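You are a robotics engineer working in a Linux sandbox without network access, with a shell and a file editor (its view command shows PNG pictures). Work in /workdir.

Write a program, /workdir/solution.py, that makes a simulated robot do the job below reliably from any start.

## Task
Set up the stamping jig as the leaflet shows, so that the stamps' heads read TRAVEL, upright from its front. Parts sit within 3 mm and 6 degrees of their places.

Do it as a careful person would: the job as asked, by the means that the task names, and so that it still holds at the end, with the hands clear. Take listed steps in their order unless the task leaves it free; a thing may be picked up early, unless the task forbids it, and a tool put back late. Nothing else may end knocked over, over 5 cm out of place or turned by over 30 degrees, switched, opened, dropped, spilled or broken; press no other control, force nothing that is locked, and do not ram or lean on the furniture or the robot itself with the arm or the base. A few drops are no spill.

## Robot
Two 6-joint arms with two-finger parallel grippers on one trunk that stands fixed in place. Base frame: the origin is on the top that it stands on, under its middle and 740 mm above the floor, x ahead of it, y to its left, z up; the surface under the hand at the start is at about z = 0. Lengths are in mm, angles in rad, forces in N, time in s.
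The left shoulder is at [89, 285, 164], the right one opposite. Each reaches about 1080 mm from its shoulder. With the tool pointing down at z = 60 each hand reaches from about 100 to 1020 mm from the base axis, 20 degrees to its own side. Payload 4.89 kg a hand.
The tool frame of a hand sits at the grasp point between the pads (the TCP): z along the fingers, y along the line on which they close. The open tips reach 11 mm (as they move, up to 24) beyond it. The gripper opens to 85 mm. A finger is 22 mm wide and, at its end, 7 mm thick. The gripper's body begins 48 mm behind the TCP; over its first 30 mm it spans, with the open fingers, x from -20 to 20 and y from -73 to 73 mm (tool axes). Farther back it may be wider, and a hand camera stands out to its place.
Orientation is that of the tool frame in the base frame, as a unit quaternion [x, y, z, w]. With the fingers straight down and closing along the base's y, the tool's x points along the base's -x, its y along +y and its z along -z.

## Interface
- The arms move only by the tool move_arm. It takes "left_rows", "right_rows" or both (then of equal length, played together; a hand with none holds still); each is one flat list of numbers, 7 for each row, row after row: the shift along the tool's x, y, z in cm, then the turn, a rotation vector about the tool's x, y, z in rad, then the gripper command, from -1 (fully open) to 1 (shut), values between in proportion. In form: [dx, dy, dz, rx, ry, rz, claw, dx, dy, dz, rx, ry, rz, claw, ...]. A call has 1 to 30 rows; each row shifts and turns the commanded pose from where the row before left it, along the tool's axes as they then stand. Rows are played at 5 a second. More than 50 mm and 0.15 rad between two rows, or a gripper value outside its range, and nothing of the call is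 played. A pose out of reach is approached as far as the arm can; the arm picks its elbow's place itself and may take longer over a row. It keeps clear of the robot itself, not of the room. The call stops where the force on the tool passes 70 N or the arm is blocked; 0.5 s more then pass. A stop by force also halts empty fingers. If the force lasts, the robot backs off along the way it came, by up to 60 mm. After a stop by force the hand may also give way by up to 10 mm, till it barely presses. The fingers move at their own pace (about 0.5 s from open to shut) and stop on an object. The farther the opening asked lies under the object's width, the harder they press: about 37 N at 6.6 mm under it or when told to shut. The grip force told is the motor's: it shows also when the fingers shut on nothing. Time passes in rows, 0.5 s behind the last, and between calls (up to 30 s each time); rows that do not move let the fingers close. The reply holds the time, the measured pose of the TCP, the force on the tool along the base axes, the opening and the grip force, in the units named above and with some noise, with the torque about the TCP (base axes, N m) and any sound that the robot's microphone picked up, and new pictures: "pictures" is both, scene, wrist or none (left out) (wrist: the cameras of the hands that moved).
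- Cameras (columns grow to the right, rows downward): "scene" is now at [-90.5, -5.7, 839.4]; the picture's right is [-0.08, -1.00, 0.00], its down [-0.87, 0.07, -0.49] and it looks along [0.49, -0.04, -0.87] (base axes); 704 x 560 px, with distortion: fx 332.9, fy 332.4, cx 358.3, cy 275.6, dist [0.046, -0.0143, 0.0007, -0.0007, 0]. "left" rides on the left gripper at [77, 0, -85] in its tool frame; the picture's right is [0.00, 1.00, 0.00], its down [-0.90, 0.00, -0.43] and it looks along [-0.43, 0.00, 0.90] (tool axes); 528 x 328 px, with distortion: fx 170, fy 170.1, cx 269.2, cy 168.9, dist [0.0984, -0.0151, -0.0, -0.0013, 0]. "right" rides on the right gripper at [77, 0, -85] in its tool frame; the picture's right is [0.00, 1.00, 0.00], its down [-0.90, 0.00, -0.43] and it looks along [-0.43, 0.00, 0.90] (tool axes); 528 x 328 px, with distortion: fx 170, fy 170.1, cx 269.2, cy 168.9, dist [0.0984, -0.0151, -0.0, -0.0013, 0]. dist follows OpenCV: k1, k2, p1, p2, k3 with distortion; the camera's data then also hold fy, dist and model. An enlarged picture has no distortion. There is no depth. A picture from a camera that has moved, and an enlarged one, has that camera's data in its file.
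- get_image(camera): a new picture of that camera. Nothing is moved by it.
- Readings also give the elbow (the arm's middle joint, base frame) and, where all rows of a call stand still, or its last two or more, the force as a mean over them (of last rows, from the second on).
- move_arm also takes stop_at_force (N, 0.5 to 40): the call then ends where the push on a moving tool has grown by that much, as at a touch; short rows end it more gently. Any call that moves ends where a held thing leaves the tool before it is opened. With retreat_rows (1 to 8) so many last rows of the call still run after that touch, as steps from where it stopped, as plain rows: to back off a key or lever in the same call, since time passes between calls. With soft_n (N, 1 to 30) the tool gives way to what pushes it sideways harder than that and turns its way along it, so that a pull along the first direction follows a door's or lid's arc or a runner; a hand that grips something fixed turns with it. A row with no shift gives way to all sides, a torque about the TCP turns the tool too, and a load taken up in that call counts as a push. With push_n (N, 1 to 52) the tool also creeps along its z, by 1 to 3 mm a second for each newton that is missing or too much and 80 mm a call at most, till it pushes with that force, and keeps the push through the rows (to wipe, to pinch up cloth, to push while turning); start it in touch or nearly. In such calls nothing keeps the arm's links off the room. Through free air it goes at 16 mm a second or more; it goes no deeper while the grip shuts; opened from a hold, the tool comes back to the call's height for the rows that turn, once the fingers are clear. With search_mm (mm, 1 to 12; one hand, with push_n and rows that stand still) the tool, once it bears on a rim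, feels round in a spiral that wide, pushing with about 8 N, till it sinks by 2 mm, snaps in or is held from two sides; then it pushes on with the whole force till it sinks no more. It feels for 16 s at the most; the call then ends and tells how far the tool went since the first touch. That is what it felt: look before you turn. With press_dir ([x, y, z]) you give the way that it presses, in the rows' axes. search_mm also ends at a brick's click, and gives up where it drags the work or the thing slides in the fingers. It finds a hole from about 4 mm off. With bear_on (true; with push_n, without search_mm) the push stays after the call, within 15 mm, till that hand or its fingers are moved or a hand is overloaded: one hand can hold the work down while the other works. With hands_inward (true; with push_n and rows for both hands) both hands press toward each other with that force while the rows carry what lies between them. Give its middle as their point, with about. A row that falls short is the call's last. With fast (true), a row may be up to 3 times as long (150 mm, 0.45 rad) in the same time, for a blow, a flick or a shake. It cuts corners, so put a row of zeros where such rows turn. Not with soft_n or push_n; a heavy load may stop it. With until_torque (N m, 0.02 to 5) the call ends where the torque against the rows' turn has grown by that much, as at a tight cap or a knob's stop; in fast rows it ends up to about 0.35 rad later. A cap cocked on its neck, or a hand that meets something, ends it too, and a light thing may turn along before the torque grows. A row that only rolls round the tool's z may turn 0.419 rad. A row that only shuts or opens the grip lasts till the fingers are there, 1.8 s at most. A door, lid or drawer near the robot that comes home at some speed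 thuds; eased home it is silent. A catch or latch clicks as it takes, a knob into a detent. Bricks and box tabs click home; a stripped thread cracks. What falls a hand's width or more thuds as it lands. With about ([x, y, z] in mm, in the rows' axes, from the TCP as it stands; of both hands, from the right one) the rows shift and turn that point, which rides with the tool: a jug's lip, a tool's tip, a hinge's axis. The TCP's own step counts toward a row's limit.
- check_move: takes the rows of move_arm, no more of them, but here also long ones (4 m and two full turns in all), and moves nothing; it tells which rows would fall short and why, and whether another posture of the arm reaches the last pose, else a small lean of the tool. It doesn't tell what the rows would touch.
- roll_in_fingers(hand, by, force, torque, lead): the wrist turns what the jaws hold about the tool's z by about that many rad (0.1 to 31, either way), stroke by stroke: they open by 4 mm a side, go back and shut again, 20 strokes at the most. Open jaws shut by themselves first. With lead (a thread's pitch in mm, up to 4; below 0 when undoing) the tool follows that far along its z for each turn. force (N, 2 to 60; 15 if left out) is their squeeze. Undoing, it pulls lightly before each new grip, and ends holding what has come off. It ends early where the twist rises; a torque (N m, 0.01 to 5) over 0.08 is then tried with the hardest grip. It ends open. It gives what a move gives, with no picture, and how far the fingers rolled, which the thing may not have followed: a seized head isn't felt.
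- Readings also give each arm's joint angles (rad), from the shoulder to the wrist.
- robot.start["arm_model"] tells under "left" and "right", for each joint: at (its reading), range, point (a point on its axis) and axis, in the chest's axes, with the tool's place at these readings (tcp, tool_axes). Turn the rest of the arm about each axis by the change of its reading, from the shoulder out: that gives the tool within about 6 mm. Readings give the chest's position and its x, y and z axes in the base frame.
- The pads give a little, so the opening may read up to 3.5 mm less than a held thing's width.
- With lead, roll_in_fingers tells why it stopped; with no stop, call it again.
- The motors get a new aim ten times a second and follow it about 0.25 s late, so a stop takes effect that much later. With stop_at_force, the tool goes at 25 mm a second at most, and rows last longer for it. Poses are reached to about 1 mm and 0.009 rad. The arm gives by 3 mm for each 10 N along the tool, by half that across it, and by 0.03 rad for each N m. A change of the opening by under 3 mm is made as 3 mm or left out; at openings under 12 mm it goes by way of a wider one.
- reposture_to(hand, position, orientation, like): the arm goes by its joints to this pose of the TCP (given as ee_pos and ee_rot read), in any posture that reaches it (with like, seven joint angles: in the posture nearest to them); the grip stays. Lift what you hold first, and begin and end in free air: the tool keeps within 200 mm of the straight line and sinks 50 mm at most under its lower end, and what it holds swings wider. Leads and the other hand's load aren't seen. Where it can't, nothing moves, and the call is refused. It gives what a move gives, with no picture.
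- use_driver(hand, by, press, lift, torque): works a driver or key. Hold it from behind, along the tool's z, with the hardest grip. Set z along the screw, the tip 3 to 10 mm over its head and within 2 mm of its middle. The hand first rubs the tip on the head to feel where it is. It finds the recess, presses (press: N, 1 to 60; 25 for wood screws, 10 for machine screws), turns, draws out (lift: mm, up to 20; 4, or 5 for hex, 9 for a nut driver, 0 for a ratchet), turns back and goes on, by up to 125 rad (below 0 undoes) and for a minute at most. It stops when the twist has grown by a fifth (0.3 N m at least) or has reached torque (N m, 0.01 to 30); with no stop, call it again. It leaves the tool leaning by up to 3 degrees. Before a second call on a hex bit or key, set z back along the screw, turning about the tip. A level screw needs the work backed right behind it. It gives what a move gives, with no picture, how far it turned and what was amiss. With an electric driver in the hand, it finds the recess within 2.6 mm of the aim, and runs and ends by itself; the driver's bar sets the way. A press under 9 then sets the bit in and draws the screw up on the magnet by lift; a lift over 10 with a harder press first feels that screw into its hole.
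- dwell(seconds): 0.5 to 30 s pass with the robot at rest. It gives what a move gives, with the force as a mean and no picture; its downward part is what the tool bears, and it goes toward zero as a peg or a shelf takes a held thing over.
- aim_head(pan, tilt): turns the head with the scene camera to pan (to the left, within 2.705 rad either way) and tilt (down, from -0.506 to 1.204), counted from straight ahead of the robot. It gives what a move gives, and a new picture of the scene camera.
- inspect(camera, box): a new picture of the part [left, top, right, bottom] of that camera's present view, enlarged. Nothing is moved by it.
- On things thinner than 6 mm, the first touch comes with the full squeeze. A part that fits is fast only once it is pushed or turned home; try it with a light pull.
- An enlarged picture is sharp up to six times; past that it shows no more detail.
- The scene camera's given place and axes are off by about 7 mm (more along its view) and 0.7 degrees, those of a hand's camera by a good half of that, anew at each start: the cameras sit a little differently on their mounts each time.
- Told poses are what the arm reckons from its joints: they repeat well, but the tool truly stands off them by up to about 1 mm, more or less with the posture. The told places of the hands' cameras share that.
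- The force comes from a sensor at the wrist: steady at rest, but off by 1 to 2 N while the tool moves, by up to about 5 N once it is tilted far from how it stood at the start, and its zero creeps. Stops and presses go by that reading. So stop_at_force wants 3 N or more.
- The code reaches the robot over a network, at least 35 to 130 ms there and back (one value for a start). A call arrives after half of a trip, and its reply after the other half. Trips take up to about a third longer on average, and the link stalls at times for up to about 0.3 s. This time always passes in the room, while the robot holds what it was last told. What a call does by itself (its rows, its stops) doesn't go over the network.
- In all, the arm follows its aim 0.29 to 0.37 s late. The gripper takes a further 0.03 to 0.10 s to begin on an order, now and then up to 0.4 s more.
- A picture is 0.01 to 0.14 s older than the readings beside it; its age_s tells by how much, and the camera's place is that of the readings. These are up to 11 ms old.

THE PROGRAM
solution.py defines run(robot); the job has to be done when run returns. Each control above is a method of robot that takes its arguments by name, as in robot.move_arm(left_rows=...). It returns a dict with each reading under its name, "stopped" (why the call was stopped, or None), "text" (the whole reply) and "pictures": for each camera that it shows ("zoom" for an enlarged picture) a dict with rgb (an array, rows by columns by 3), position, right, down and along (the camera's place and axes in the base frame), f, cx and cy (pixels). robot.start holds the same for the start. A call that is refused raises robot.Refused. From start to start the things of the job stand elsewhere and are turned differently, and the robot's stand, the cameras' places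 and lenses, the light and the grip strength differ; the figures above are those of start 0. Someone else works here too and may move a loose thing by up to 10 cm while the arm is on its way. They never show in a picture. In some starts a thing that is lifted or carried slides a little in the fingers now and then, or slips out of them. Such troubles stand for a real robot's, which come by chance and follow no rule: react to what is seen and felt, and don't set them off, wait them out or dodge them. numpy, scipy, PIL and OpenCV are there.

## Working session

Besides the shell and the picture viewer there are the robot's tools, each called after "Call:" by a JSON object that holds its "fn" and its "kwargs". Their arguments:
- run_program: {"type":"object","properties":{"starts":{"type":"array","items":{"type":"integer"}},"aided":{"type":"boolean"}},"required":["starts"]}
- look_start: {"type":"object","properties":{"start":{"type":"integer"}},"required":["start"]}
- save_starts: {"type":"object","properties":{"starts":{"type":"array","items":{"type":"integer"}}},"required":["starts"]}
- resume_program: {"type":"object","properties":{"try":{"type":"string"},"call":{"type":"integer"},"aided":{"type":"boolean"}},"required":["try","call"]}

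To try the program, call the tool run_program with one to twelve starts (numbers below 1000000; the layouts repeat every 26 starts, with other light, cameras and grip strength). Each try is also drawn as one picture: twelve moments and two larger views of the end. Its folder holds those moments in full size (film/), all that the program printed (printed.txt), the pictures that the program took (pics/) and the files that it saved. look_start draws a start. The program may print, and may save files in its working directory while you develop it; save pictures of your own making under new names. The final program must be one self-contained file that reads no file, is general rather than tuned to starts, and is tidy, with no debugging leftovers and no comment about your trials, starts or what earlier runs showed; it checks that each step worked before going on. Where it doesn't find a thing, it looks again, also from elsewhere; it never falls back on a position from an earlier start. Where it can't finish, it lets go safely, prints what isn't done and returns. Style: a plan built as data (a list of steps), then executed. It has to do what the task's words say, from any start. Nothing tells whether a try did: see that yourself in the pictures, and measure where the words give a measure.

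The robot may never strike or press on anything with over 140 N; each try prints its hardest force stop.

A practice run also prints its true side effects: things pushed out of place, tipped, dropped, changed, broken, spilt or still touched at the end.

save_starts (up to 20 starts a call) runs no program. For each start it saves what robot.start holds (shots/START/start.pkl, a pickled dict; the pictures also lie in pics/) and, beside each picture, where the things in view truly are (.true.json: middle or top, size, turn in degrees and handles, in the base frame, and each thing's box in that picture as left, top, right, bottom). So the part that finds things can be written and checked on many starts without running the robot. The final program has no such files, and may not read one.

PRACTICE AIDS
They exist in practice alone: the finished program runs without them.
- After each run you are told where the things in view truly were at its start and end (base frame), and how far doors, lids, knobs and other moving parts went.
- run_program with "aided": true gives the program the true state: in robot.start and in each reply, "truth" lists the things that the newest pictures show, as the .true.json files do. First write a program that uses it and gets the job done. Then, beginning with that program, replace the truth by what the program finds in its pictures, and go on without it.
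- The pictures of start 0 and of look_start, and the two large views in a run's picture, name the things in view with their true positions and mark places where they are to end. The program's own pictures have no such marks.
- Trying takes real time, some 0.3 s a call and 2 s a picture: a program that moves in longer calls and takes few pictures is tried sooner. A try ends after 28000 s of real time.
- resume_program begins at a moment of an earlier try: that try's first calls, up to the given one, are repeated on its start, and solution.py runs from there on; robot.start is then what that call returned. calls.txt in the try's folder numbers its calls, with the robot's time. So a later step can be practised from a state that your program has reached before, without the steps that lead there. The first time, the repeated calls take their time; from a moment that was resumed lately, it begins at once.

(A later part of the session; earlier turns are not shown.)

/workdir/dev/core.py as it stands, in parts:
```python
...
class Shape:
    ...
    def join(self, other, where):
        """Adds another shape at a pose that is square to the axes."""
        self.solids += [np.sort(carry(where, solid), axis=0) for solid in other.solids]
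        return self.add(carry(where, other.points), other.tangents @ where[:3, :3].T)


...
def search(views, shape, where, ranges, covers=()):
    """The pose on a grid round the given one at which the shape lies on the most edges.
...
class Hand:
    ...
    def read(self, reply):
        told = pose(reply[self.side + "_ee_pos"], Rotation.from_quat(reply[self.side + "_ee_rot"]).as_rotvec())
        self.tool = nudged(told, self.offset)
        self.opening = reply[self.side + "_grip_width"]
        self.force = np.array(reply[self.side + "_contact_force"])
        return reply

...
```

Call:
{"fn": "run_program", "kwargs": {"starts": [26,27,28,29,30,31,32,33,34,35,36,37]}}

```text
start 26: the program ran to its end; ended at 455 s after 404 calls; force stops 0; side effects: none; picture: runs/043_start26/film.png
truly, at the start (base frame, mm): stamping jig middle [241.0, -8.0, 31.0], turned 140.0 degrees; long brass tag middle [225.0, -240.0, 20.0], turned -101.0 degrees; stamp guide middle [297.0, -254.0, 20.0], turned -101.0 degrees; letter e stamp middle [230.0, 257.0, 39.0], turned -90.0 degrees; letter a stamp middle [230.0, 181.0, 39.0], turned 0.0 degrees; letter l stamp middle [290.0, 257.0, 39.0], turned -90.0 degrees; letter r stamp middle [290.0, 219.0, 39.0], turned -180.0 degrees; letter v stamp middle [290.0, 181.0, 39.0], turned -90.0 degrees; letter t stamp middle [290.0, 143.0, 39.0], turned -90.0 degrees; stamping jig leaflet middle [484.0, -27.0, 133.0], turned -91.0 degrees; copper wire spool middle [575.0, 575.0, 24.0], turned 90.0 degrees; letter k stamp middle [230.0, 219.0, 39.0], turned -90.0 degrees; stamp rack middle [260.0, 200.0, 14.0], turned -90.0 degrees; letter f stamp middle [230.0, 143.0, 39.0], turned -90.0 degrees; jig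 parts board middle [262.0, -247.0, 10.0], turned -101.0 degrees
truly, at the end (base frame, mm): stamping jig middle [241.0, -8.0, 31.0], turned 140.0 degrees; long brass tag middle [240.0, -8.0, 26.0], turned -40.0 degrees; stamp guide middle [241.0, -8.0, 44.0], turned -40.0 degrees; letter e stamp middle [221.0, 8.0, 62.0], turned 140.0 degrees; letter a stamp middle [248.0, -14.0, 62.0], turned 140.0 degrees; letter l stamp middle [208.0, 19.0, 62.0], turned 140.0 degrees; letter r stamp middle [261.0, -24.0, 62.0], turned 140.0 degrees; letter v stamp middle [234.0, -3.0, 62.0], turned 140.0 degrees; letter t stamp middle [273.0, -35.0, 62.0], turned 140.0 degrees; jig parts board middle [262.0, -247.0, 10.0], turned -101.0 degrees; stamping jig leaflet middle [484.0, -27.0, 133.0], turned -91.0 degrees; stamping block middle [550.0, -520.0, 15.0], turned -82.0 degrees
Trying again: the part slipped out of the fingers.
The jig is set up and reads TRAVEL.

start 27: the program ran to its end; ended at 460 s after 390 calls; force stops 0; side effects: none; picture: runs/043_start27/film.png
truly, at the start (base frame, mm): stamping jig middle [375.0, 110.0, 31.0], turned -35.0 degrees; stamp guide middle [419.0, -241.0, 20.0], turned -108.0 degrees; letter e stamp middle [330.0, 357.0, 39.0], turned -90.0 degrees; letter a stamp middle [330.0, 281.0, 39.0], turned 0.0 degrees; letter l stamp middle [390.0, 357.0, 39.0], turned -90.0 degrees; letter r stamp middle [390.0, 319.0, 39.0], turned -180.0 degrees; letter v stamp middle [390.0, 281.0, 39.0], turned -90.0 degrees; letter t stamp middle [390.0, 243.0, 39.0], turned -90.0 degrees; stamping jig leaflet middle [591.0, 121.0, 133.0], turned -89.0 degrees; duster middle [318.0, 599.0, 23.0], its own corners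 [[354.0, 623.0, 1.0], [297.0, 682.0, 1.0], [340.0, 688.0, 28.0], [269.0, 519.0, 1.0]], 18% lying open; letter k stamp middle [330.0, 319.0, 39.0], turned -90.0 degrees; copper wire spool middle [675.0, 675.0, 24.0], turned 90.0 degrees; stamp rack middle [360.0, 300.0, 14.0], turned -90.0 degrees; jig parts board middle [363.0, -174.0, 10.0], turned -89.0 degrees; letter f stamp middle [330.0, 243.0, 39.0], turned -90.0 degrees; brass wire spool middle [660.0, 760.0, 24.0], turned 90.0 degrees
truly, at the end (base frame, mm): stamping jig middle [375.0, 110.0, 31.0], turned -35.0 degrees; long brass tag middle [375.0, 110.0, 26.0], turned -35.0 degrees; stamp guide middle [375.0, 109.0, 44.0], turned -35.0 degrees; letter e stamp middle [396.0, 94.0, 62.0], turned -35.0 degrees; letter a stamp middle [368.0, 115.0, 62.0], turned -35.0 degrees; letter l stamp middle [409.0, 85.0, 62.0], turned -35.0 degrees; letter r stamp middle [354.0, 124.0, 62.0], turned -35.0 degrees; letter v stamp middle [382.0, 105.0, 62.0], turned -35.0 degrees; letter t stamp middle [340.0, 133.0, 62.0], turned -35.0 degrees; jig parts board middle [363.0, -174.0, 10.0], turned -89.0 degrees
The jig is set up and reads TRAVEL.

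start 28: the program ran to its end; ended at 439 s after 394 calls; force stops 0; side effects: none; picture: runs/043_start28/film.png
truly, at the start (base frame, mm): stamping jig middle [260.0, 30.0, 31.0], turned -90.0 degrees; long brass tag middle [223.0, -211.0, 20.0], turned -98.0 degrees; stamp guide middle [297.0, -222.0, 20.0], turned -98.0 degrees; letter e stamp middle [230.0, 307.0, 39.0], turned -90.0 degrees; letter a stamp middle [230.0, 231.0, 39.0], turned 0.0 degrees; letter l stamp middle [290.0, 307.0, 39.0], turned -90.0 degrees; letter r stamp middle [290.0, 269.0, 39.0], turned -180.0 degrees; letter v stamp middle [290.0, 231.0, 39.0], turned -90.0 degrees; letter t stamp middle [290.0, 193.0, 39.0], turned -90.0 degrees; stamping jig leaflet middle [481.0, 80.0, 133.0], turned -89.0 degrees; copper wire spool middle [575.0, 625.0, 24.0], turned 90.0 degrees; brass wire spool middle [560.0, 710.0, 24.0], turned 90.0 degrees; duster middle [218.0, 549.0, 23.0], its own corners [[254.0, 573.0, 1.0], [197.0, 632.0, 1.0], [240.0, 638.0, 28.0], [169.0, 469.0, 1.0]], 18% lying open; letter k stamp middle [230.0, 269.0, 39.0], turned -90.0 degrees
truly, at the end (base frame, mm): stamping jig middle [260.0, 30.0, 31.0], turned -90.0 degrees; stamp guide middle [260.0, 30.0, 44.0], turned -90.0 degrees; letter e stamp middle [260.0, 5.0, 62.0], turned -90.0 degrees; letter a stamp middle [260.0, 39.0, 62.0], turned -90.0 degrees; letter l stamp middle [261.0, -12.0, 62.0], turned -90.0 degrees; letter r stamp middle [260.0, 56.0, 62.0], turned -90.0 degrees; letter v stamp middle [260.0, 22.0, 62.0], turned -90.0 degrees; letter t stamp middle [260.0, 73.0, 62.0], turned -90.0 degrees; jig parts board middle [261.0, -217.0, 10.0], turned -98.0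 degrees; stamping block middle [550.0, -470.0, 15.0], turned -82.0 degrees
The jig is set up and reads TRAVEL.

start 29: the program ran to its end; ended at 413 s after 367 calls; force stops 0; side effects: none; picture: runs/043_start29/film.png
truly, at the start (base frame, mm): stamping jig middle [310.0, -20.0, 31.0], turned -90.0 degrees; long brass tag middle [273.0, -271.0, 20.0], turned -88.0 degrees; stamp guide middle [362.0, -240.0, 20.0], turned 124.0 degrees; letter e stamp middle [280.0, 257.0, 39.0], turned -90.0 degrees; letter a stamp middle [280.0, 181.0, 39.0], turned 0.0 degrees; letter l stamp middle [340.0, 257.0, 39.0], turned -90.0 degrees; letter r stamp middle [340.0, 219.0, 39.0], turned -180.0 degrees; letter v stamp middle [340.0, 181.0, 39.0], turned -90.0 degrees; letter t stamp middle [340.0, 143.0, 39.0], turned -90.0 degrees; stamping jig leaflet middle [570.0, -19.0, 133.0], turned -89.0 degrees; letter k stamp middle [280.0, 219.0, 39.0], turned -90.0 degrees; stamp rack middle [310.0, 200.0, 14.0], turned -90.0 degrees; copper wire spool middle [625.0, 575.0, 24.0], turned 90.0 degrees; letter f stamp middle [280.0, 143.0, 39.0], turned -90.0 degrees; jig parts board middle [311.0, -269.0, 10.0], turned -88.0 degrees
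truly, at the end (base frame, mm): stamping jig middle [310.0, -20.0, 31.0], turned -90.0 degrees; stamp guide middle [311.0, -20.0, 44.0], turned 90.0 degrees; letter e stamp middle [311.0, -46.0, 62.0], turned -90.0 degrees; letter a stamp middle [311.0, -12.0, 62.0], turned -90.0 degrees; letter l stamp middle [310.0, -63.0, 62.0], turned -90.0 degrees; letter r stamp middle [311.0, 5.0, 62.0], turned -90.0 degrees; letter v stamp middle [311.0, -29.0, 62.0], turned -90.0 degrees; letter t stamp middle [310.0, 22.0, 62.0], turned -90.0 degrees; jig parts board middle [311.0, -269.0, 10.0], turned -88.0 degrees; stamping jig leaflet middle [570.0, -19.0, 133.0], turned -89.0 degrees
The jig is set up and reads TRAVEL.

start 30: the program ran to its end; ended at 453 s after 385 calls; force stops 0; side effects: none; picture: runs/043_start30/film.png
truly, at the start (base frame, mm): stamping jig middle [260.0, 80.0, 31.0], turned -90.0 degrees; long brass tag middle [228.0, -164.0, 20.0], turned -82.0 degrees; stamp guide middle [349.0, -148.0, 17.0], turned 106.0 degrees; letter a stamp middle [230.0, 281.0, 39.0], turned 0.0 degrees; letter l stamp middle [290.0, 357.0, 39.0], turned -90.0 degrees; letter r stamp middle [290.0, 319.0, 39.0], turned -180.0 degrees; letter v stamp middle [290.0, 281.0, 39.0], turned -90.0 degrees; letter t stamp middle [290.0, 243.0, 39.0], turned -90.0 degrees; stamping jig leaflet middle [516.0, 119.0, 133.0], turned -94.0 degrees; copper wire spool middle [575.0, 675.0, 24.0], turned 90.0 degrees; brass wire spool middle [560.0, 760.0, 24.0], turned 90.0 degrees; duster middle [218.0, 599.0, 23.0], its own corners [[254.0, 623.0, 1.0], [197.0, 682.0, 1.0], [240.0, 688.0, 28.0], [169.0, 519.0, 1.0]], 18% lying open
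truly, at the end (base frame, mm): stamping jig middle [260.0, 80.0, 31.0], turned -90.0 degrees; stamp guide middle [260.0, 80.0, 44.0], turned 90.0 degrees; letter e stamp middle [261.0, 55.0, 62.0], turned -90.0 degrees; letter a stamp middle [260.0, 89.0, 62.0], turned -90.0 degrees; letter l stamp middle [261.0, 38.0, 62.0], turned -90.0 degrees; letter r stamp middle [260.0, 106.0, 62.0], turned -90.0 degrees; letter v stamp middle [260.0, 72.0, 62.0], turned -90.0 degrees; letter t stamp middle [260.0, 123.0, 62.0], turned -90.0 degrees; jig parts board middle [266.0, -158.0, 10.0], turned -82.0 degrees; stamping block middle [550.0, -420.0, 15.0], turned -82.0 degrees; rawhide mallet middle [457.0, -602.0, 19.0], turned -78.0 degrees
The jig is set up and reads TRAVEL.

start 31: the program ran to its end; ended at 450 s after 379 calls; force stops 0; side effects: none; picture: runs/043_start31/film.png
truly, at the start (base frame, mm): stamping jig middle [260.0, 30.0, 31.0], turned -90.0 degrees; long brass tag middle [220.0, -208.0, 20.0], turned -94.0 degrees; stamp guide middle [332.0, -288.0, 19.0], turned -61.0 degrees; letter e stamp middle [230.0, 310.0, 39.0], turned -91.0 degrees; letter a stamp middle [228.0, 234.0, 39.0], turned -1.0 degrees; letter l stamp middle [290.0, 308.0, 39.0], turned -91.0 degrees; letter r stamp middle [289.0, 270.0, 39.0], turned 179.0 degrees; letter v stamp middle [288.0, 232.0, 39.0], turned -91.0 degrees; letter t stamp middle [287.0, 194.0, 39.0], turned -91.0 degrees; stamping jig leaflet middle [469.0, 63.0, 133.0], turned -96.0 degrees; copper wire spool middle [575.0, 625.0, 24.0], turned 90.0 degrees; brass wire spool middle [560.0, 710.0, 24.0], turned 90.0 degrees; duster middle [218.0, 549.0, 23.0], its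 own corners [[254.0, 573.0, 1.0], [197.0, 632.0, 1.0], [240.0, 638.0, 28.0], [169.0, 469.0, 1.0]], 18% lying open; letter k stamp middle [229.0, 272.0, 39.0], turned -91.0 degrees; stamp rack middle [259.0, 252.0, 14.0], turned -91.0 degrees; letter f stamp middle [227.0, 196.0, 39.0], turned -91.0 degrees
truly, at the end (base frame, mm): stamping jig middle [260.0, 30.0, 31.0], turned -90.0 degrees; stamp guide middle [259.0, 31.0, 44.0], turned -90.0 degrees; letter e stamp middle [259.0, 5.0, 62.0], turned -90.0 degrees; letter a stamp middle [259.0, 39.0, 62.0], turned -90.0 degrees; letter l stamp middle [259.0, -12.0, 62.0], turned -90.0 degrees; letter r stamp middle [259.0, 56.0, 62.0], turned -90.0 degrees; letter v stamp middle [259.0, 22.0, 62.0], turned -90.0 degrees; letter t stamp middle [259.0, 73.0, 62.0], turned -90.0 degrees; jig parts board middle [258.0, -211.0, 10.0], turned -94.0 degrees; stamping block middle [550.0, -470.0, 15.0], turned -82.0 degrees; stamping jig leaflet middle [469.0, 63.0, 133.0], turned -96.0 degrees
The jig is set up and reads TRAVEL.

start 32: the program ran to its end; ended at 468 s after 413 calls; force stops 0; side effects: none; picture: runs/043_start32/film.png
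truly, at the start (base frame, mm): stamping jig middle [310.0, 80.0, 31.0], turned -90.0 degrees; stamp guide middle [343.0, -225.0, 20.0], turned 75.0 degrees; letter e stamp middle [280.0, 357.0, 39.0], turned -90.0 degrees; letter a stamp middle [280.0, 281.0, 39.0], turned 0.0 degrees; letter l stamp middle [340.0, 357.0, 39.0], turned -90.0 degrees; letter r stamp middle [340.0, 319.0, 39.0], turned -180.0 degrees; letter v stamp middle [340.0, 281.0, 39.0], turned -90.0 degrees; letter t stamp middle [340.0, 243.0, 39.0], turned -90.0 degrees; stamping jig leaflet middle [565.0, 99.0, 133.0], turned -91.0 degrees; copper wire spool middle [625.0, 675.0, 24.0], turned 90.0 degrees; brass wire spool middle [610.0, 760.0, 24.0], turned 90.0 degrees; duster middle [268.0, 599.0, 23.0], its own corners [[304.0, 623.0, 1.0], [247.0, 682.0, 1.0], [290.0, 688.0, 28.0], [219.0, 519.0, 1.0]], 18% lying open; jig parts board middle [318.0, -142.0, 10.0], turned -89.0 degrees; letter k stamp middle [280.0, 319.0, 39.0], turned -90.0 degrees; stamp rack middle [310.0, 300.0, 14.0], turned -90.0 degrees
truly, at the end (base frame, mm): stamping jig middle [310.0, 80.0, 31.0], turned -90.0 degrees; stamp guide middle [310.0, 80.0, 44.0], turned 90.0 degrees; letter e stamp middle [311.0, 55.0, 62.0], turned -90.0 degrees; letter a stamp middle [311.0, 89.0, 62.0], turned -90.0 degrees; letter l stamp middle [310.0, 38.0, 62.0], turned -90.0 degrees; letter r stamp middle [311.0, 106.0, 62.0], turned -90.0 degrees; letter v stamp middle [311.0, 72.0, 62.0], turned -89.0 degrees; letter t stamp middle [311.0, 123.0, 62.0], turned -90.0 degrees; jig parts board middle [318.0, -141.0, 10.0], turned -89.0 degrees; stamping block middle [600.0, -420.0, 15.0], turned -82.0 degrees
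The jig is set up and reads TRAVEL.

start 33: the program ran to its end; ended at 471 s after 405 calls; force stops 0; side effects: none; picture: runs/043_start33/film.png
truly, at the start (base frame, mm): stamping jig middle [310.0, 130.0, 31.0], turned -90.0 degrees; long brass tag middle [273.0, -116.0, 20.0], turned -90.0 degrees; stamp guide middle [347.0, -116.0, 20.0], turned -90.0 degrees; letter e stamp middle [280.0, 407.0, 39.0], turned -90.0 degrees; letter a stamp middle [280.0, 331.0, 39.0], turned 0.0 degrees; letter l stamp middle [340.0, 407.0, 39.0], turned -90.0 degrees; letter r stamp middle [340.0, 369.0, 39.0], turned -180.0 degrees; letter v stamp middle [340.0, 331.0, 39.0], turned -90.0 degrees; letter t stamp middle [340.0, 293.0, 39.0], turned -90.0 degrees; stamping jig leaflet middle [527.0, 84.0, 133.0], turned -96.0 degrees; duster middle [268.0, 649.0, 23.0], its own corners [[304.0, 673.0, 1.0], [247.0, 732.0, 1.0], [290.0, 738.0, 28.0], [219.0, 569.0, 1.0]], 18% lying open; jig parts board middle [311.0, -116.0, 10.0], turned -90.0 degrees; brass wire spool middle [610.0, 810.0, 24.0], turned 90.0 degrees; letter f stamp middle [280.0, 293.0, 39.0], turned -90.0 degrees; copper wire spool middle [625.0, 725.0, 24.0], turned 90.0 degrees
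truly, at the end (base frame, mm): stamping jig middle [310.0, 130.0, 31.0], turned -90.0 degrees; stamp guide middle [310.0, 130.0, 44.0], turned -90.0 degrees; letter e stamp middle [311.0, 104.0, 62.0], turned -90.0 degrees; letter a stamp middle [310.0, 138.0, 62.0], turned -90.0 degrees; letter l stamp middle [311.0, 87.0, 62.0], turned -90.0 degrees; letter r stamp middle [310.0, 155.0, 62.0], turned -90.0 degrees; letter v stamp middle [310.0, 121.0, 62.0], turned -90.0 degrees; letter t stamp middle [310.0, 172.0, 62.0], turned -90.0 degrees; jig parts board middle [311.0, -116.0, 10.0], turned -90.0 degrees; stamping block middle [600.0, -370.0, 15.0], turned -82.0 degrees; rawhide mallet middle [507.0, -552.0, 19.0], turned -78.0 degrees
The jig is set up and reads TRAVEL.

start 34: the program ran to its end; ended at 939 s after 828 calls; force stops 0; side effects: none; picture: runs/043_start34/film.png
truly, at the start (base frame, mm): stamping jig middle [300.0, -5.0, 31.0], turned 47.0 degrees; long brass tag middle [275.0, -270.0, 20.0], turned -89.0 degrees; stamp guide middle [372.0, -245.0, 20.0], turned 105.0 degrees; letter e stamp middle [280.0, 257.0, 39.0], turned -90.0 degrees; letter a stamp middle [280.0, 181.0, 39.0], turned 0.0 degrees; letter l stamp middle [340.0, 257.0, 39.0], turned -90.0 degrees; letter r stamp middle [340.0, 219.0, 39.0], turned -180.0 degrees; letter v stamp middle [340.0, 181.0, 39.0], turned -90.0 degrees; letter t stamp middle [340.0, 143.0, 39.0], turned -90.0 degrees; stamping jig leaflet middle [554.0, -39.0, 133.0], turned -90.0 degrees; letter k stamp middle [280.0, 219.0, 39.0], turned -90.0 degrees; stamp rack middle [310.0, 200.0, 14.0], turned -90.0 degrees; letter f stamp middle [280.0, 143.0, 39.0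], turned -90.0 degrees; jig parts board middle [313.0, -269.0, 10.0], turned -89.0 degrees; duster middle [268.0, 499.0, 23.0], its own corners [[304.0, 523.0, 1.0], [247.0, 582.0, 1.0], [290.0, 588.0, 28.0], [219.0, 419.0, 1.0]], 18% lying open; copper wire spool middle [625.0, 575.0, 24.0], turned 90.0 degrees
truly, at the end (base frame, mm): stamping jig middle [300.0, -5.0, 31.0], turned 47.0 degrees; long brass tag middle [301.0, -5.0, 26.0], turned 47.0 degrees; stamp guide middle [301.0, -5.0, 44.0], turned -133.0 degrees; letter e stamp middle [318.0, 14.0, 62.0], turned 47.0 degrees; letter a stamp middle [295.0, -11.0, 62.0], turned 47.0 degrees; letter l stamp middle [329.0, 26.0, 62.0], turned 47.0 degrees; letter r stamp middle [283.0, -24.0, 62.0], turned 47.0 degrees; letter v stamp middle [307.0, 1.0, 62.0], turned 47.0 degrees; letter t stamp middle [271.0, -36.0, 62.0], turned 47.0 degrees; jig parts board middle [313.0, -269.0, 10.0], turned -89.0 degrees; stamping jig leaflet middle [554.0, -39.0, 133.0], turned -90.0 degrees
Trying again: the part slipped out of the fingers.
Trying again: the part slipped out of the fingers.
Trying again: the right hand met something on its way.
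Trying again: the right hand met something on its way.
Trying again: the part slipped out of the fingers.
Trying again: the fingers did not get down round the brass tag.
Trying again: the right hand met something on its way.
Trying again: the part slipped out of the fingers.
Trying again: the fingers did not get down round the brass tag.
Trying again: the fingers did not get down round the brass tag.
The jig is set up and reads TRAVEL.

start 35: the program ran to its end; ended at 480 s after 444 calls; force stops 0; side effects: none; picture: runs/043_start35/film.png
truly, at the start (base frame, mm): stamping jig middle [310.0, -70.0, 31.0], turned -90.0 degrees; long brass tag middle [278.0, -308.0, 20.0], turned -95.0 degrees; stamp guide middle [390.0, -305.0, 19.0], turned -83.0 degrees; letter e stamp middle [292.0, 213.0, 39.0], turned -94.0 degrees; letter a stamp middle [288.0, 137.0, 39.0], turned -4.0 degrees; letter l stamp middle [352.0, 209.0, 39.0], turned -94.0 degrees; letter r stamp middle [350.0, 171.0, 39.0], turned 176.0 degrees; letter v stamp middle [347.0, 133.0, 39.0], turned -94.0 degrees; letter t stamp middle [345.0, 95.0, 39.0], turned -94.0 degrees; stamping jig leaflet middle [538.0, -24.0, 133.0], turned -87.0 degrees; jig parts board middle [316.0, -311.0, 10.0], turned -95.0 degrees; copper wire spool middle [625.0, 525.0, 24.0], turned 90.0 degrees; letter k stamp middle [290.0, 175.0, 39.0], turned -94.0 degrees; stamp rack middle [319.0, 154.0, 14.0], turned -94.0 degrees; letter f stamp middle [285.0, 99.0, 39.0], turned -94.0 degrees
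truly, at the end (base frame, mm): stamping jig middle [310.0, -70.0, 31.0], turned -90.0 degrees; stamp guide middle [310.0, -70.0, 44.0], turned -90.0 degrees; letter e stamp middle [310.0, -95.0, 62.0], turned -90.0 degrees; letter a stamp middle [310.0, -61.0, 62.0], turned -90.0 degrees; letter l stamp middle [309.0, -112.0, 62.0], turned -90.0 degrees; letter r stamp middle [310.0, -44.0, 62.0], turned -90.0 degrees; letter v stamp middle [310.0, -78.0, 62.0], turned -90.0 degrees; letter t stamp middle [310.0, -27.0, 62.0], turned -90.0 degrees; jig parts board middle [315.0, -311.0, 10.0], turned -95.0 degrees; stamping jig leaflet middle [538.0, -24.0, 133.0], turned -87.0 degrees
Trying again: the stamp guide came to 27 mm over its seat.
Trying again: the part slipped out of the fingers.
Trying again: the part slipped out of the fingers.
The jig is set up and reads TRAVEL.

start 36: the program ran to its end; ended at 451 s after 378 calls; force stops 0; side effects: none; picture: runs/043_start36/film.png
truly, at the start (base frame, mm): stamping jig middle [318.0, -11.0, 31.0], turned 78.0 degrees; long brass tag middle [290.0, -243.0, 20.0], turned -94.0 degrees; stamp guide middle [364.0, -248.0, 20.0], turned -94.0 degrees; letter e stamp middle [288.0, 260.0, 39.0], turned -93.0 degrees; letter a stamp middle [284.0, 184.0, 39.0], turned -3.0 degrees; letter l stamp middle [348.0, 256.0, 39.0], turned -93.0 degrees; letter r stamp middle [346.0, 219.0, 39.0], turned 177.0 degrees; letter v stamp middle [343.0, 181.0, 39.0], turned -93.0 degrees; letter t stamp middle [341.0, 143.0, 39.0], turned -93.0 degrees; stamping jig leaflet middle [551.0, -56.0, 133.0], turned -90.0 degrees; letter k stamp middle [286.0, 222.0, 39.0], turned -93.0 degrees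; stamp rack middle [315.0, 201.0, 14.0], turned -93.0 degrees; letter f stamp middle [281.0, 146.0, 39.0], turned -93.0 degrees; jig parts board middle [328.0, -246.0, 10.0], turned -94.0 degrees
truly, at the end (base frame, mm): stamping jig middle [318.0, -11.0, 31.0], turned 78.0 degrees; long brass tag middle [318.0, -11.0, 26.0], turned -103.0 degrees; stamp guide middle [318.0, -11.0, 44.0], turned -102.0 degrees; letter e stamp middle [324.0, 14.0, 62.0], turned 78.0 degrees; letter a stamp middle [317.0, -20.0, 62.0], turned 78.0 degrees; letter l stamp middle [328.0, 30.0, 62.0], turned 77.0 degrees; letter r stamp middle [313.0, -36.0, 62.0], turned 78.0 degrees; letter v stamp middle [320.0, -3.0, 62.0], turned 77.0 degrees; letter t stamp middle [309.0, -53.0, 62.0], turned 77.0 degrees; jig parts board middle [328.0, -246.0, 10.0], turned -94.0 degrees; stamping jig leaflet middle [551.0, -56.0, 133.0], turned -90.0 degrees
The jig is set up and reads TRAVEL.

start 37: the program ran to its end; ended at 472 s after 400 calls; force stops 0; side effects: none; picture: runs/043_start37/film.png
truly, at the start (base frame, mm): stamping jig middle [264.0, 13.0, 31.0], turned -134.0 degrees; long brass tag middle [240.0, -224.0, 20.0], turned -90.0 degrees; stamp guide middle [298.0, -268.0, 20.0], turned 94.0 degrees; letter e stamp middle [230.0, 307.0, 39.0], turned -90.0 degrees; letter a stamp middle [230.0, 231.0, 39.0], turned 0.0 degrees; letter l stamp middle [290.0, 307.0, 39.0], turned -90.0 degrees; letter r stamp middle [290.0, 269.0, 39.0], turned -180.0 degrees; letter v stamp middle [290.0, 231.0, 39.0], turned -90.0 degrees; letter t stamp middle [290.0, 193.0, 39.0], turned -90.0 degrees; stamping jig leaflet middle [486.0, -4.0, 133.0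], turned -89.0 degrees; copper wire spool middle [575.0, 625.0, 24.0], turned 90.0 degrees; brass wire spool middle [560.0, 710.0, 24.0], turned 90.0 degrees; jig parts board middle [278.0, -224.0, 10.0], turned -90.0 degrees
truly, at the end (base frame, mm): stamping jig middle [264.0, 13.0, 31.0], turned -134.0 degrees; long brass tag middle [264.0, 13.0, 26.0], turned 46.0 degrees; stamp guide middle [264.0, 13.0, 44.0], turned -135.0 degrees; letter e stamp middle [246.0, -6.0, 62.0], turned -135.0 degrees; letter a stamp middle [270.0, 19.0, 62.0], turned -135.0 degrees; letter l stamp middle [233.0, -17.0, 62.0], turned -135.0 degrees; letter r stamp middle [282.0, 31.0, 62.0], turned -134.0 degrees; letter v stamp middle [258.0, 6.0, 62.0], turned -135.0 degrees; letter t stamp middle [294.0, 43.0, 62.0], turned -134.0 degrees; jig parts board middle [278.0, -224.0, 10.0], turned -89.0 degrees; stamping jig leaflet middle [486.0, -4.0, 133.0], turned -89.0 degrees; stamping block middle [550.0, -470.0, 15.0], turned -82.0 degrees
Trying again: the part slipped out of the fingers.
The jig is set up and reads TRAVEL.
```

```bash
cd /workdir; python3 dev/sumr.py 043_start34 043_start35 043_start26 043_start37 | cut -c1-1500; cat dev/tr.sh dev/tr2.sh
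```

```text
== 043_start34
 f.96 f.95 f.98 f.97 f.94 f.96 cal s=0.93 [-1.0800e-01  1.6148e+00 -3.6503e+00  3.2000e-03 -4.1000e-03  3.0000e-04] front  -1 ((1.26, 1.28), (-0.89, -0.84))
49.1 tag: f.00 f.98 v40.9/0 <<STOPPED stopped in row 16 (right hand): the held thing left the tool; the commanded pose is now the >> <<SOUND heard: thud>> <<! put the part slipped out of the fingers>> f.97 f.81 f.69 f.40 f.88 T23.8/3 <<STOPPED stopped in row 15 (right hand): the held thing left the tool; the commanded pose is now the >> <<SOUND heard: thud>> f.27 f.88 f.88 <<! pick the right hand met something on its way>> f.90 f.88 T25.0/1 f.88 T23.9/3 g(0.93)[23.2 -0.3 -12.9 p-45.1] J1.00/84 <<STOPPED stopped in row 3 (right hand): the held thing left the tool; the commanded pose is now the m>> <<! put the part slipped out of the fingers>> f.61 f.00 f.99 T40.0/4 <<! pick the fingers did not get down round the brass tag>> f.88 <<! pick the right hand met something on its way>> f.88 T24.8/1 f.00 T23.8/3 <<STOPPED stopped in row 9 (right hand): the held thing left the tool; the commanded pose is now the m>> <<! put the part slipped out of the fingers>> f.32 f.00 f.89 T26.5/3 <<! pick the fingers did not get down round the brass tag>> f.88 T38.5/2 f.89 T25.4/1 f.89 T23.9/1 g(0.99)[24.5 -0.5 -11.7 p45.3] J1.00/84 v52.5/2 v52.5/2 T49.6/2
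577.2 guide: f.95 f.97 v37.6/1 g(0.94)[0.0 -0.4 -27.4 p0.1] J0.92/95 v85.7/2 v64.7/4 T61.6/2
635.9 T: v77.2/1 g(0.96)[-3.7 -0.4 -73.4 p0.0] J0.94/270 v123.0/1 v103.3/0 T99.9/1
696.7 R: v77.1/0 g(0.96)[-5.3 -0.5 -73.1 p0.8] J0.93/254 v123.4/1 v103.5/1 T99.6/1
744.0 A: v77.6/0 g(0.96)[-5.0 -0.8 -74.0 p0.6] J0.96/220 v124.0/1 v103.9/1 T100.3/1
792.8 V: v78.0/1 g(0.96)[-3.9 -0.6 -74.1 p0.3] J0.94/179 v124.7/1 v104.5/1 T100.9/1
836.3 E: v77.2/1 g(0.97)[-4.3 -0.4 -73.5 p0.4] J0.95/168 v124.3/1 v102.8/1 T100.1/1
880.4 L: v78.1/1 g(0.88)[-3.7 -0.8 -74.5 p0.2] J0.96/155 v124.5/1 v104.8/1 T100.9/1 f.95
== 043_start35
 f.95 f.92 f.98 f.84 f.87 f.91 f.24 f.93 cal s=0.87 [-2.936e+00 -4.661e-01 -8.960e-02  1.300e-03 -9.800e-03 -4.500e-03] front  1 ((-0.65, -0.66), (1.17, 1.20))
48.9 tag: f.00 f.97 v38.6/0 g(0.87)[22.5 0.5 -20.0 p0.4] J0.85/195 v47.5/0 v47.5/0 T44.9/0
103.3 guide: f.88 f.98 v36.3/1 g(0.80)[0.5 0.6 -39.5 p1.3] J0.91/97 T100.3/1 <<! put the stamp guide came to 27 mm over its seat>> g(0.80)[0.9 0.6 -39.5 p2.4] J0.89/94 v99.4/6 v74.4/4 T73.4/1
171.0 T: v76.9/0 g(0.89)[-3.7 0.3 -73.2 p0.4] J0.95/266 v123.6/0 v102.9/0 T99.6/0
217.1 R: v78.0/1 <<STOPPED stopped in row 14 (right hand): the held thing left the tool; the commanded pose is now the >> <<SOUND heard: thud>> <<! put the part slipped out of the fingers>> v77.6/1 g(0.86)[4.5 0.5 -74.2 p1.4] J0.90/286 v124.4/1 v105.8/5 T104.9/1
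284.0 A: v78.1/1 g(0.96)[-3.6 0.4 -74.2 p0.0] J0.93/218 v124.0/0 v104.5/2 T100.3/1
323.7 V: v78.3/1 g(0.92)[-3.5 0.3 -74.3 p0.2] J0.94/180 v124.9/1 v103.5/1 T100.1/1
362.6 E: v78.1/1 <<STOPPED stopped in row 4 (right hand): the held thing left the tool; the commanded pose is now the m>> <<! pick the part slipped out of the fingers>> v76.9/1 g(0.95)[-4.1 0.5 -73.1 p0.1] J0.92/181 v123.8/1 v102.7/3 T99.1/1
426.7 L: v78.3/1 g(0.96)[-3.7 0.5 -74.5 p0.2] J0.92/155 v125.1/1 v103.5/1 T100.6/0 f.93
== 043_start26
 f.00 f.96 f.97 f.94 f.97 f.93 cal s=0.94 [-8.8580e-01 -2.2890e+00 -4.7013e+00 -1.8000e-03  4.6000e-03  5.5000e-03] front  -1 ((1.30, 1.29), (-0.83, -0.87))
44.6 tag: f.00 f.94 v38.7/0 g(0.97)[-22.0 -0.0 -19.7 p-0.3] J0.96/231 v46.8/0 v46.8/0 T44.2/0
95.9 guide: f.91 f.94 v39.0/0 <<STOPPED stopped in row 4 (right hand): the held thing left the tool; the commanded pose is now the m>> <<! put the part slipped out of the fingers>> f.97 v37.1/0 g(0.90)[0.4 0.1 -38.8 p1.1] J1.00/96 v96.6/0 v75.3/0 T73.3/1
188.0 T: v77.4/0 g(0.94)[4.3 -0.1 -73.3 p0.1] J0.90/324 v122.9/0 v103.3/0 T100.0/0
236.8 R: v77.5/0 g(0.95)[4.5 -0.0 -73.7 p0.1] J0.91/289 v123.6/1 v104.0/1 T100.1/0
277.0 A: v77.5/0 g(0.96)[-3.7 0.1 -73.8 p-0.1] J0.94/216 v124.6/0 v103.1/1 T100.1/1
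318.0 V: v77.4/1 g(0.95)[4.2 -0.0 -73.5 p0.1] J0.94/225 v123.1/0 v102.9/0 T99.7/0
359.1 E: v77.9/0 g(0.96)[3.8 0.1 -73.7 p0.0] J0.94/182 v123.7/0 v103.9/0 T99.6/0
402.9 L: v77.5/0 g(0.92)[4.6 -0.1 -73.6 p0.1] J0.92/137 v122.5/1 v104.2/0 T99.6/0 f.93
== 043_start37
 f.95 f.92 f.97 f.99 f.94 f.97 cal s=0.96 [ 2.8425e+00 -2.0270e+00 -2.4218e+00  1.0000e-04 -7.5000e-03  8.4000e-03] front  1 ((-0.76, -0.76), (1.58, 1.58))
50.8 tag: f.00 f.98 v38.5/0 g(0.94)[-0.0 -0.6 -21.1 p0.3] J0.92/215 v48.3/0 v48.3/0 T45.5/0
109.0 guide: f.94 f.93 v38.0/1 g(0.96)[-0.6 -0.5 -27.2 p0.1] J0.97/87 v85.3/1 v63.9/0 T61.7/0
165.5 T: v77.8/0 g(0.92)[4.4 -0.6 -73.9 p-0.4] J0.93/318 v123.9/0 v103.7/1 T100.1/1
210.3 R: v77.7/1 <<STOPPED stopped in row 5 (right hand): the held thing left the tool; the commanded pose is now the m>> <<! put the part slipped out of the fingers>> v77.1/1 g(0.92)[3.7 -0.5 -73.3 p-0.4] J0.94/285 v123.4/0 v104.2/1 T99.7/0
280.3 A: v77.8/0 g(0.94)[3.5 -0.4 -74.2 p-0.6] J0.97/259 v124.8/1 v103.9/0 T100.3/1
329.8 V: v78.3/1 g(0.90)[3.4 -0.5 -74.2 p-0.5] J0.97/219 v124.4/1 v104.5/1 T100.4/0
372.8 E: v76.7/0 g(0.91)[3.3 -0.5 -73.2 p-0.2] J0.97/179 v124.0/0 v103.0/3 T99.3/1
417.1 L: v78.1/0 g(0.91)[4.0 -0.6 -74.4 p-0.7] J0.96/136 v125.1/0 v103.7/0 T100.2/1 f.92
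#!/bin/bash
# tr.sh RUN FROM TO : compact trace
grep -v "set_opening\|> locate\|choose_grasp\|> find\|  find\|standing_st\|> look_again\|as much as\|line_up\|> back_off\|measure_jig\|> let_go\|> set_down\|sight (\|read_stamps\|is_seated\|! put\|! set_down\|! lay_out\|! stand_up\|s=0.[0-5]. n=[0-9]* $" /workdir/runs/$1*/trace.txt | awk -v a=$2 -v b=$3 '$1>=a && $1<=b' | sed 's/stopped in row//; s/the commanded pose is now the measured one//; s/(right hand)//; s/  */ /g; s/the right hand did not get there//' | cut -c1-${4:-150}
#!/bin/bash
# tr2.sh RUN FROM TO : very compact trace
grep "> pick\|! pick\|sink\|STOPPED\|> drag\|drag_clear \|EXP\|> make_room\|SOUND\|measure_grip\|> lay_aside\|! set_down\|! put\|> put\|! drag\|not found\|top_side  *->\|bevel" /workdir/runs/$1*/trace.txt | awk -v a=$2 -v b=$3 '$1>=a && $1<=b' | sed 's/stopped in row//; s/; the commanded pose.*\( \[[^]]*\] \[[^]]*\] [0-9.]*\)$/\1/; s/(right hand)//; s/  */ /g; s/the right hand did not get there//; s/the force on the tool changed by as much as was asked/force/; s/(v[0-9, v]*)//; s/ F=.*//; s/(stamp [A-Z], //' | grep -v "STOPPED.*force.*" | cut -c1-${4:-120}
```

View /workdir/runs/043_start34/film.png

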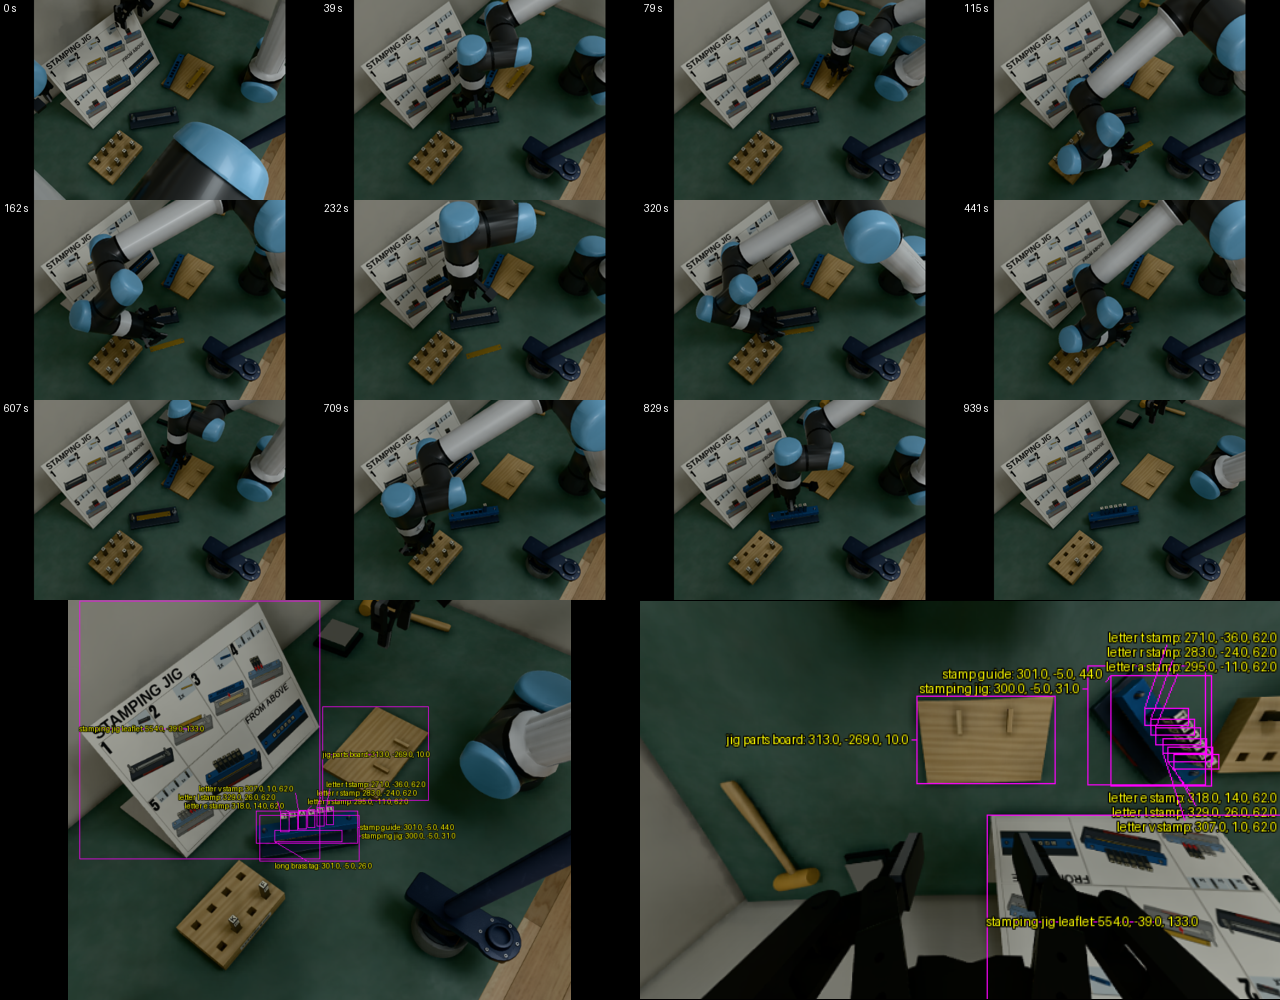

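```bash
cd /workdir; dev/tr.sh 043_start34 60 560 190 | grep -v "refine\|settle_on"
```

```text
 64.3 locate -> brass tag20.0[274.8 -271.3 18.8 | 91.3 0.0 -1.3](v20, v21) 
 64.3 > pick (brass tag, brass tag20.0[274.8 -271.3 18.8 | 91.3 0.0 -1.3](v20, v21), )
 73.5 look_again -> brass tag20.0[274.3 -271.3 20.8 | 91.3 1.3 0.6](v20, v21, v22, v23) 
 78.1 sink (17.15, 2.00, 6) -> False [273.5 -271.8 40.9 | 91.0 -0.1 0.1] F=[0.1 0.4 0.9]
 80.5 > put (brass tag)
 84.4 STOPPED 16 : the held thing left the tool; [274.4, 6.3, 138.4] [0.5, 0.0, 0.3] 0.0
 84.4 SOUND heard: thud
 97.3 locate -> brass tag20.0[148.3 48.4 1.7 | 68.7 -4.7 -0.4](v33, v34) 
 104.5 > pick (brass tag, brass tag20.0[148.5 48.1 -0.0 | 67.9 0.0 -0.0](v33, v34), )
 116.3 look_again -> brass tag20.0[148.4 48.2 0.0 | 68.0 0.0 0.0](v33, v34, v37, v38) 
 122.0 sink (28.50, 2.00, 6) -> True [153.5 60.8 23.8 | 68.0 45.1 -0.0] F=[0.1 3.2 0.2]
 125.5 > put (brass tag)
 129.2 STOPPED 15 : the held thing left the tool; [282.9, 28.2, 112.0] [-0.3, 3.3, -0.3] 0.0
 129.2 SOUND heard: thud
 140.8 locate -> brass tag20.0[192.7 51.1 2.4 | 54.7 -4.4 -0.5](v44, v45) 
 147.9 > pick (brass tag, brass tag20.0[193.0 50.8 0.0 | 54.0 -0.0 -0.0](v44, v45), )
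 158.2 ! pick the right hand met something on its way
 166.2 locate -> brass tag20.0[192.8 50.8 2.6 | 54.7 -4.8 -0.2](v48, v49) 
 173.1 > pick (brass tag, brass tag20.0[193.1 50.6 0.0 | 54.0 -0.0 -0.0](v48, v49), )
 183.4 ! pick the right hand met something on its way
 188.2 > make_room (brass tag)
 191.6 locate -> brass tag20.0[192.8 51.0 2.3 | 54.7 -4.4 -0.6](v52, v53) 
 191.6 > drag_clear (brass tag, brass tag20.0[193.0 50.7 -0.0 | 54.0 0.0 -0.0](v52, v53))
 212.3 sink (14, 1.50, 4) -> True [186.4 55.3 25.0 | -36.0 0.0 -0.2] F=[0.6 0.9 1.5]
 225.3 locate -> brass tag20.0[186.6 79.1 2.9 | 54.6 -4.4 -0.0](v56, v57) 
 232.4 > pick (brass tag, brass tag20.0[187.1 78.8 0.0 | 53.9 -0.0 -0.0](v56, v57), )
 243.9 look_again -> brass tag20.0[186.9 78.9 0.0 | 54.0 -0.0 -0.0](v56, v57, v60, v61) 
 249.7 sink (28.50, 2.00, 6) -> True [181.8 72.8 23.9 | 54.1 44.8 0.4] F=[0.4 2.9 0.5]
 252.9 > put (brass tag)
 257.5 measure_grip () -> None [23.2 -0.3 -12.9 | 0.9 -45.1 -0.6]
 259.1 STOPPED 3 : the held thing left the tool; [295.3, -9.7, 110.1] [0.8, 2.9, 0.2] 0.0
 270.3 locate -> brass tag20.0[258.3 28.9 -0.0 | 46.2 0.0 -1.9](v71, v72) 
 277.1 > pick (brass tag, brass tag20.0[258.2 29.0 -0.0 | 46.2 0.0 -0.0](v71, v72), )
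 288.4 look_again -> brass tag20.0[258.1 29.1 0.0 | 46.2 0.0 0.0](v71, v72, v75, v76) 
 293.8 sink (28.50, 2.00, 6) -> True [263.7 34.0 40.0 | 46.3 45.0 -0.2] F=[0.5 3.5 0.8]
 293.8 ! pick the fingers did not get down round the brass tag
 302.1 locate -> brass tag20.0[258.2 29.2 2.8 | 46.9 -4.3 -0.2](v77, v78) 
 309.0 > pick (brass tag, brass tag20.0[258.4 28.9 0.0 | 46.3 0.0 -0.0](v77, v78), )
 319.5 ! pick the right hand met something on its way
 325.0 > make_room (brass tag)
 328.4 locate -> brass tag20.0[258.2 29.3 2.8 | 47.0 -4.4 -0.3](v81, v82) 
 328.4 > drag_clear (brass tag, brass tag20.0[258.5 28.9 0.0 | 46.3 0.0 -0.0](v81, v82))
 349.2 sink (14, 1.50, 4) -> True [268.8 49.7 24.8 | -43.4 -0.2 0.1] F=[1. 0.4 1. ]
 362.5 locate -> brass tag20.0[236.8 39.7 -0.4 | 51.4 -0.4 -2.1](v85, v86) 
 369.4 > pick (brass tag, brass tag20.0[236.6 39.7 0.0 | 51.3 -0.0 -0.0](v85, v86), )
 380.8 look_again -> brass tag20.0[236.4 39.9 0.0 | 51.0 -0.0 0.0](v85, v86, v89, v90) 
 388.5 sink (28.50, 2.00, 6) -> True [219.6 18.8 23.8 | 51.2 45.1 -0.0] F=[0.6 3.2 0.3]
 392.3 > put (brass tag)
 394.8 STOPPED 9 : the held thing left the tool; [257.0, -0.8, 108.3] [0.6, 2.7, -0.6] 0.0
 406.3 locate -> brass tag20.0[238.5 41.6 1.6 | 78.5 -4.9 -0.6](v96, v97) 
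 414.0 > pick (brass tag, brass tag20.0[238.7 41.4 -0.0 | 77.7 0.0 -0.0](v96, v97), )
 426.2 look_again -> brass tag20.0[238.6 41.4 0.0 | 77.7 0.0 0.0](v96, v97, v100, v101) 
 439.5 sink (28.50, 2.00, 6) -> True [233.5 18.1 26.5 | 77.6 45.3 -0.1] F=[-0.4 2.7 -1.2]
 439.5 ! pick the fingers did not get down round the brass tag
 447.9 locate -> brass tag20.0[238.5 41.8 1.8 | 78.5 -5.0 -0.5](v102, v103) 
 455.6 > pick (brass tag, brass tag20.0[238.7 41.6 -0.0 | 77.7 0.0 -0.0](v102, v103), )
 467.5 look_again -> brass tag20.0[238.6 41.6 0.0 | 77.8 0.0 0.0](v102, v103, v106, v107) 
 473.1 sink (28.50, 2.00, 6) -> True [244.2 68.3 38.5 | 77.7 44.8 -0.3] F=[-0.1 1.5 -1.2]
 473.1 ! pick the fingers did not get down round the brass tag
 477.9 > make_room (brass tag)
 481.3 locate -> brass tag20.0[238.4 41.6 2.0 | 78.5 -4.9 -0.5](v108, v109) 
 481.3 > drag_clear (brass tag, brass tag20.0[238.7 41.5 0.0 | 77.7 -0.0 -0.0](v108, v109))
 502.5 sink (14, 1.50, 4) -> True [225.9 21.1 25.4 | -12.3 -0.0 -0.4] F=[0.5 0.3 0.8]
 515.5 locate -> brass tag20.0[215.6 56.7 2.1 | 78.2 -4.7 -0.2](v112, v113) 
 523.2 > pick (brass tag, brass tag20.0[216.0 56.6 0.0 | 77.4 0.0 -0.0](v112, v113), )
 535.9 look_again -> brass tag20.0[216.0 56.5 -0.0 | 77.5 -0.0 -0.0](v112, v113, v116, v117) 
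 543.5 sink (28.50, 2.00, 6) -> True [217.9 65.3 23.9 | -102.5 44.7 -0.2] F=[ 1. -0.9 1.9]
 546.9 > put (brass tag)
 554.6 measure_grip () -> None [24.5 -0.5 -11.7 | -180.0 45.3 0.0]
```

```bash
cd /workdir; cat > dev/slips.py <<'E'
import glob,re,collections,sys
tot=collections.Counter();sl=collections.Counter()
for d in sorted(glob.glob('/workdir/runs/0*')):
    try: tr=open(d+'/trace.txt').read().split('\n')
    except: continue
    n=int(d.split('/')[-1][:3])
    if n<int(sys.argv[1]): continue
    cur=None;out=[];part=None;slant=False;t0=0
    for l in tr:
        m=re.search(r'> pick \((\w+ \w+)',l)
        if m: part=m[1]; inpick=True
        m=re.search(r'sink .*\| \S+ (\S+) \S+\]',l)
        if m and part and inpick: slant=abs(float(m[1]))>30
        m=re.search(r'set_opening \(?0',l)
        if part and inpick and re.search(r'set_opening \(0',l):
            inpick=False; cur=(part if 'stamp guide'==part or 'tag' in part else 'stamp',slant); tot[cur]+=1; t0=float(l[:6]); out.append(cur[0][-3:]+'/'*slant)
        if 'left the tool' in l and cur: sl[cur]+=1; out[-1]+='!%.0f'%(float(l[:6])-t0); cur=None
    if any('!' in o for o in out): print(d.split('/')[-1],' '.join(out))
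print({k:(sl[k],tot[k]) for k in tot})
E
python3 dev/slips.py 20
```

```text
025_start10 tag ide!14
026_start13 tag ide amp amp!6 amp amp amp amp amp amp amp!4
026_start18 tag!16 tag ide amp amp amp amp amp amp
026_start23 tag!2 tag ide amp!2 amp amp amp amp amp amp
027_start13 tag ide!4 ide!4
027_start20 tag ide amp amp amp/!3 amp!3 amp amp!2 amp amp!15 amp!4 amp amp/!5 amp amp/ amp amp!57 amp amp/ amp amp amp amp amp amp amp amp/!4 amp amp amp/!5 amp amp/ amp amp/ amp
031_start1 tag!7 tag/ tag/ ide ide ide amp amp!3 amp amp/!8 amp amp/ amp amp amp amp amp amp amp amp amp amp amp
031_start7 tag tag/ tag/!4 tag/!2 tag/!18 tag/ tag/ tag/ tag/ tag/!3 tag/ tag/ tag/ ide ide ide amp amp amp amp amp/ amp amp amp amp amp amp/ amp amp amp amp amp amp amp/ amp
033_start1 tag tag/ tag/ ide ide ide amp amp amp amp/ amp amp amp amp/!1 amp/ amp amp amp amp amp amp/ amp
033_start10 tag tag tag/!4 tag/!14 tag/ tag/ tag/ ide ide ide!3 ide amp amp amp amp amp/ amp amp amp amp/ amp amp!12 amp amp/ amp
040_start11 ide ide/ ide ide/ ide!6 ide/ ide ide ide/
041_start11 ide ide/ ide ide!4 ide
041_start2 ide ide/ ide!7
042_start20 ide ide/!3 ide/!8 ide/ ide/ ide
043_start26 tag ide!2 ide amp amp amp amp amp amp
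043_start34 tag!5 tag/!5 tag/ tag/!7 tag/ tag/!4 tag/ tag/ ide amp amp amp amp amp amp
043_start35 tag ide amp amp!5 amp amp amp amp!1 amp amp
043_start37 tag ide amp amp!3 amp amp amp amp amp
{('brass tag', False): (4, 48), ('stamp guide', False): (8, 112), ('brass tag', True): (9, 35), ('stamp', False): (13, 255), ('stamp', True): (6, 25), ('stamp guide', True): (2, 29)}
```

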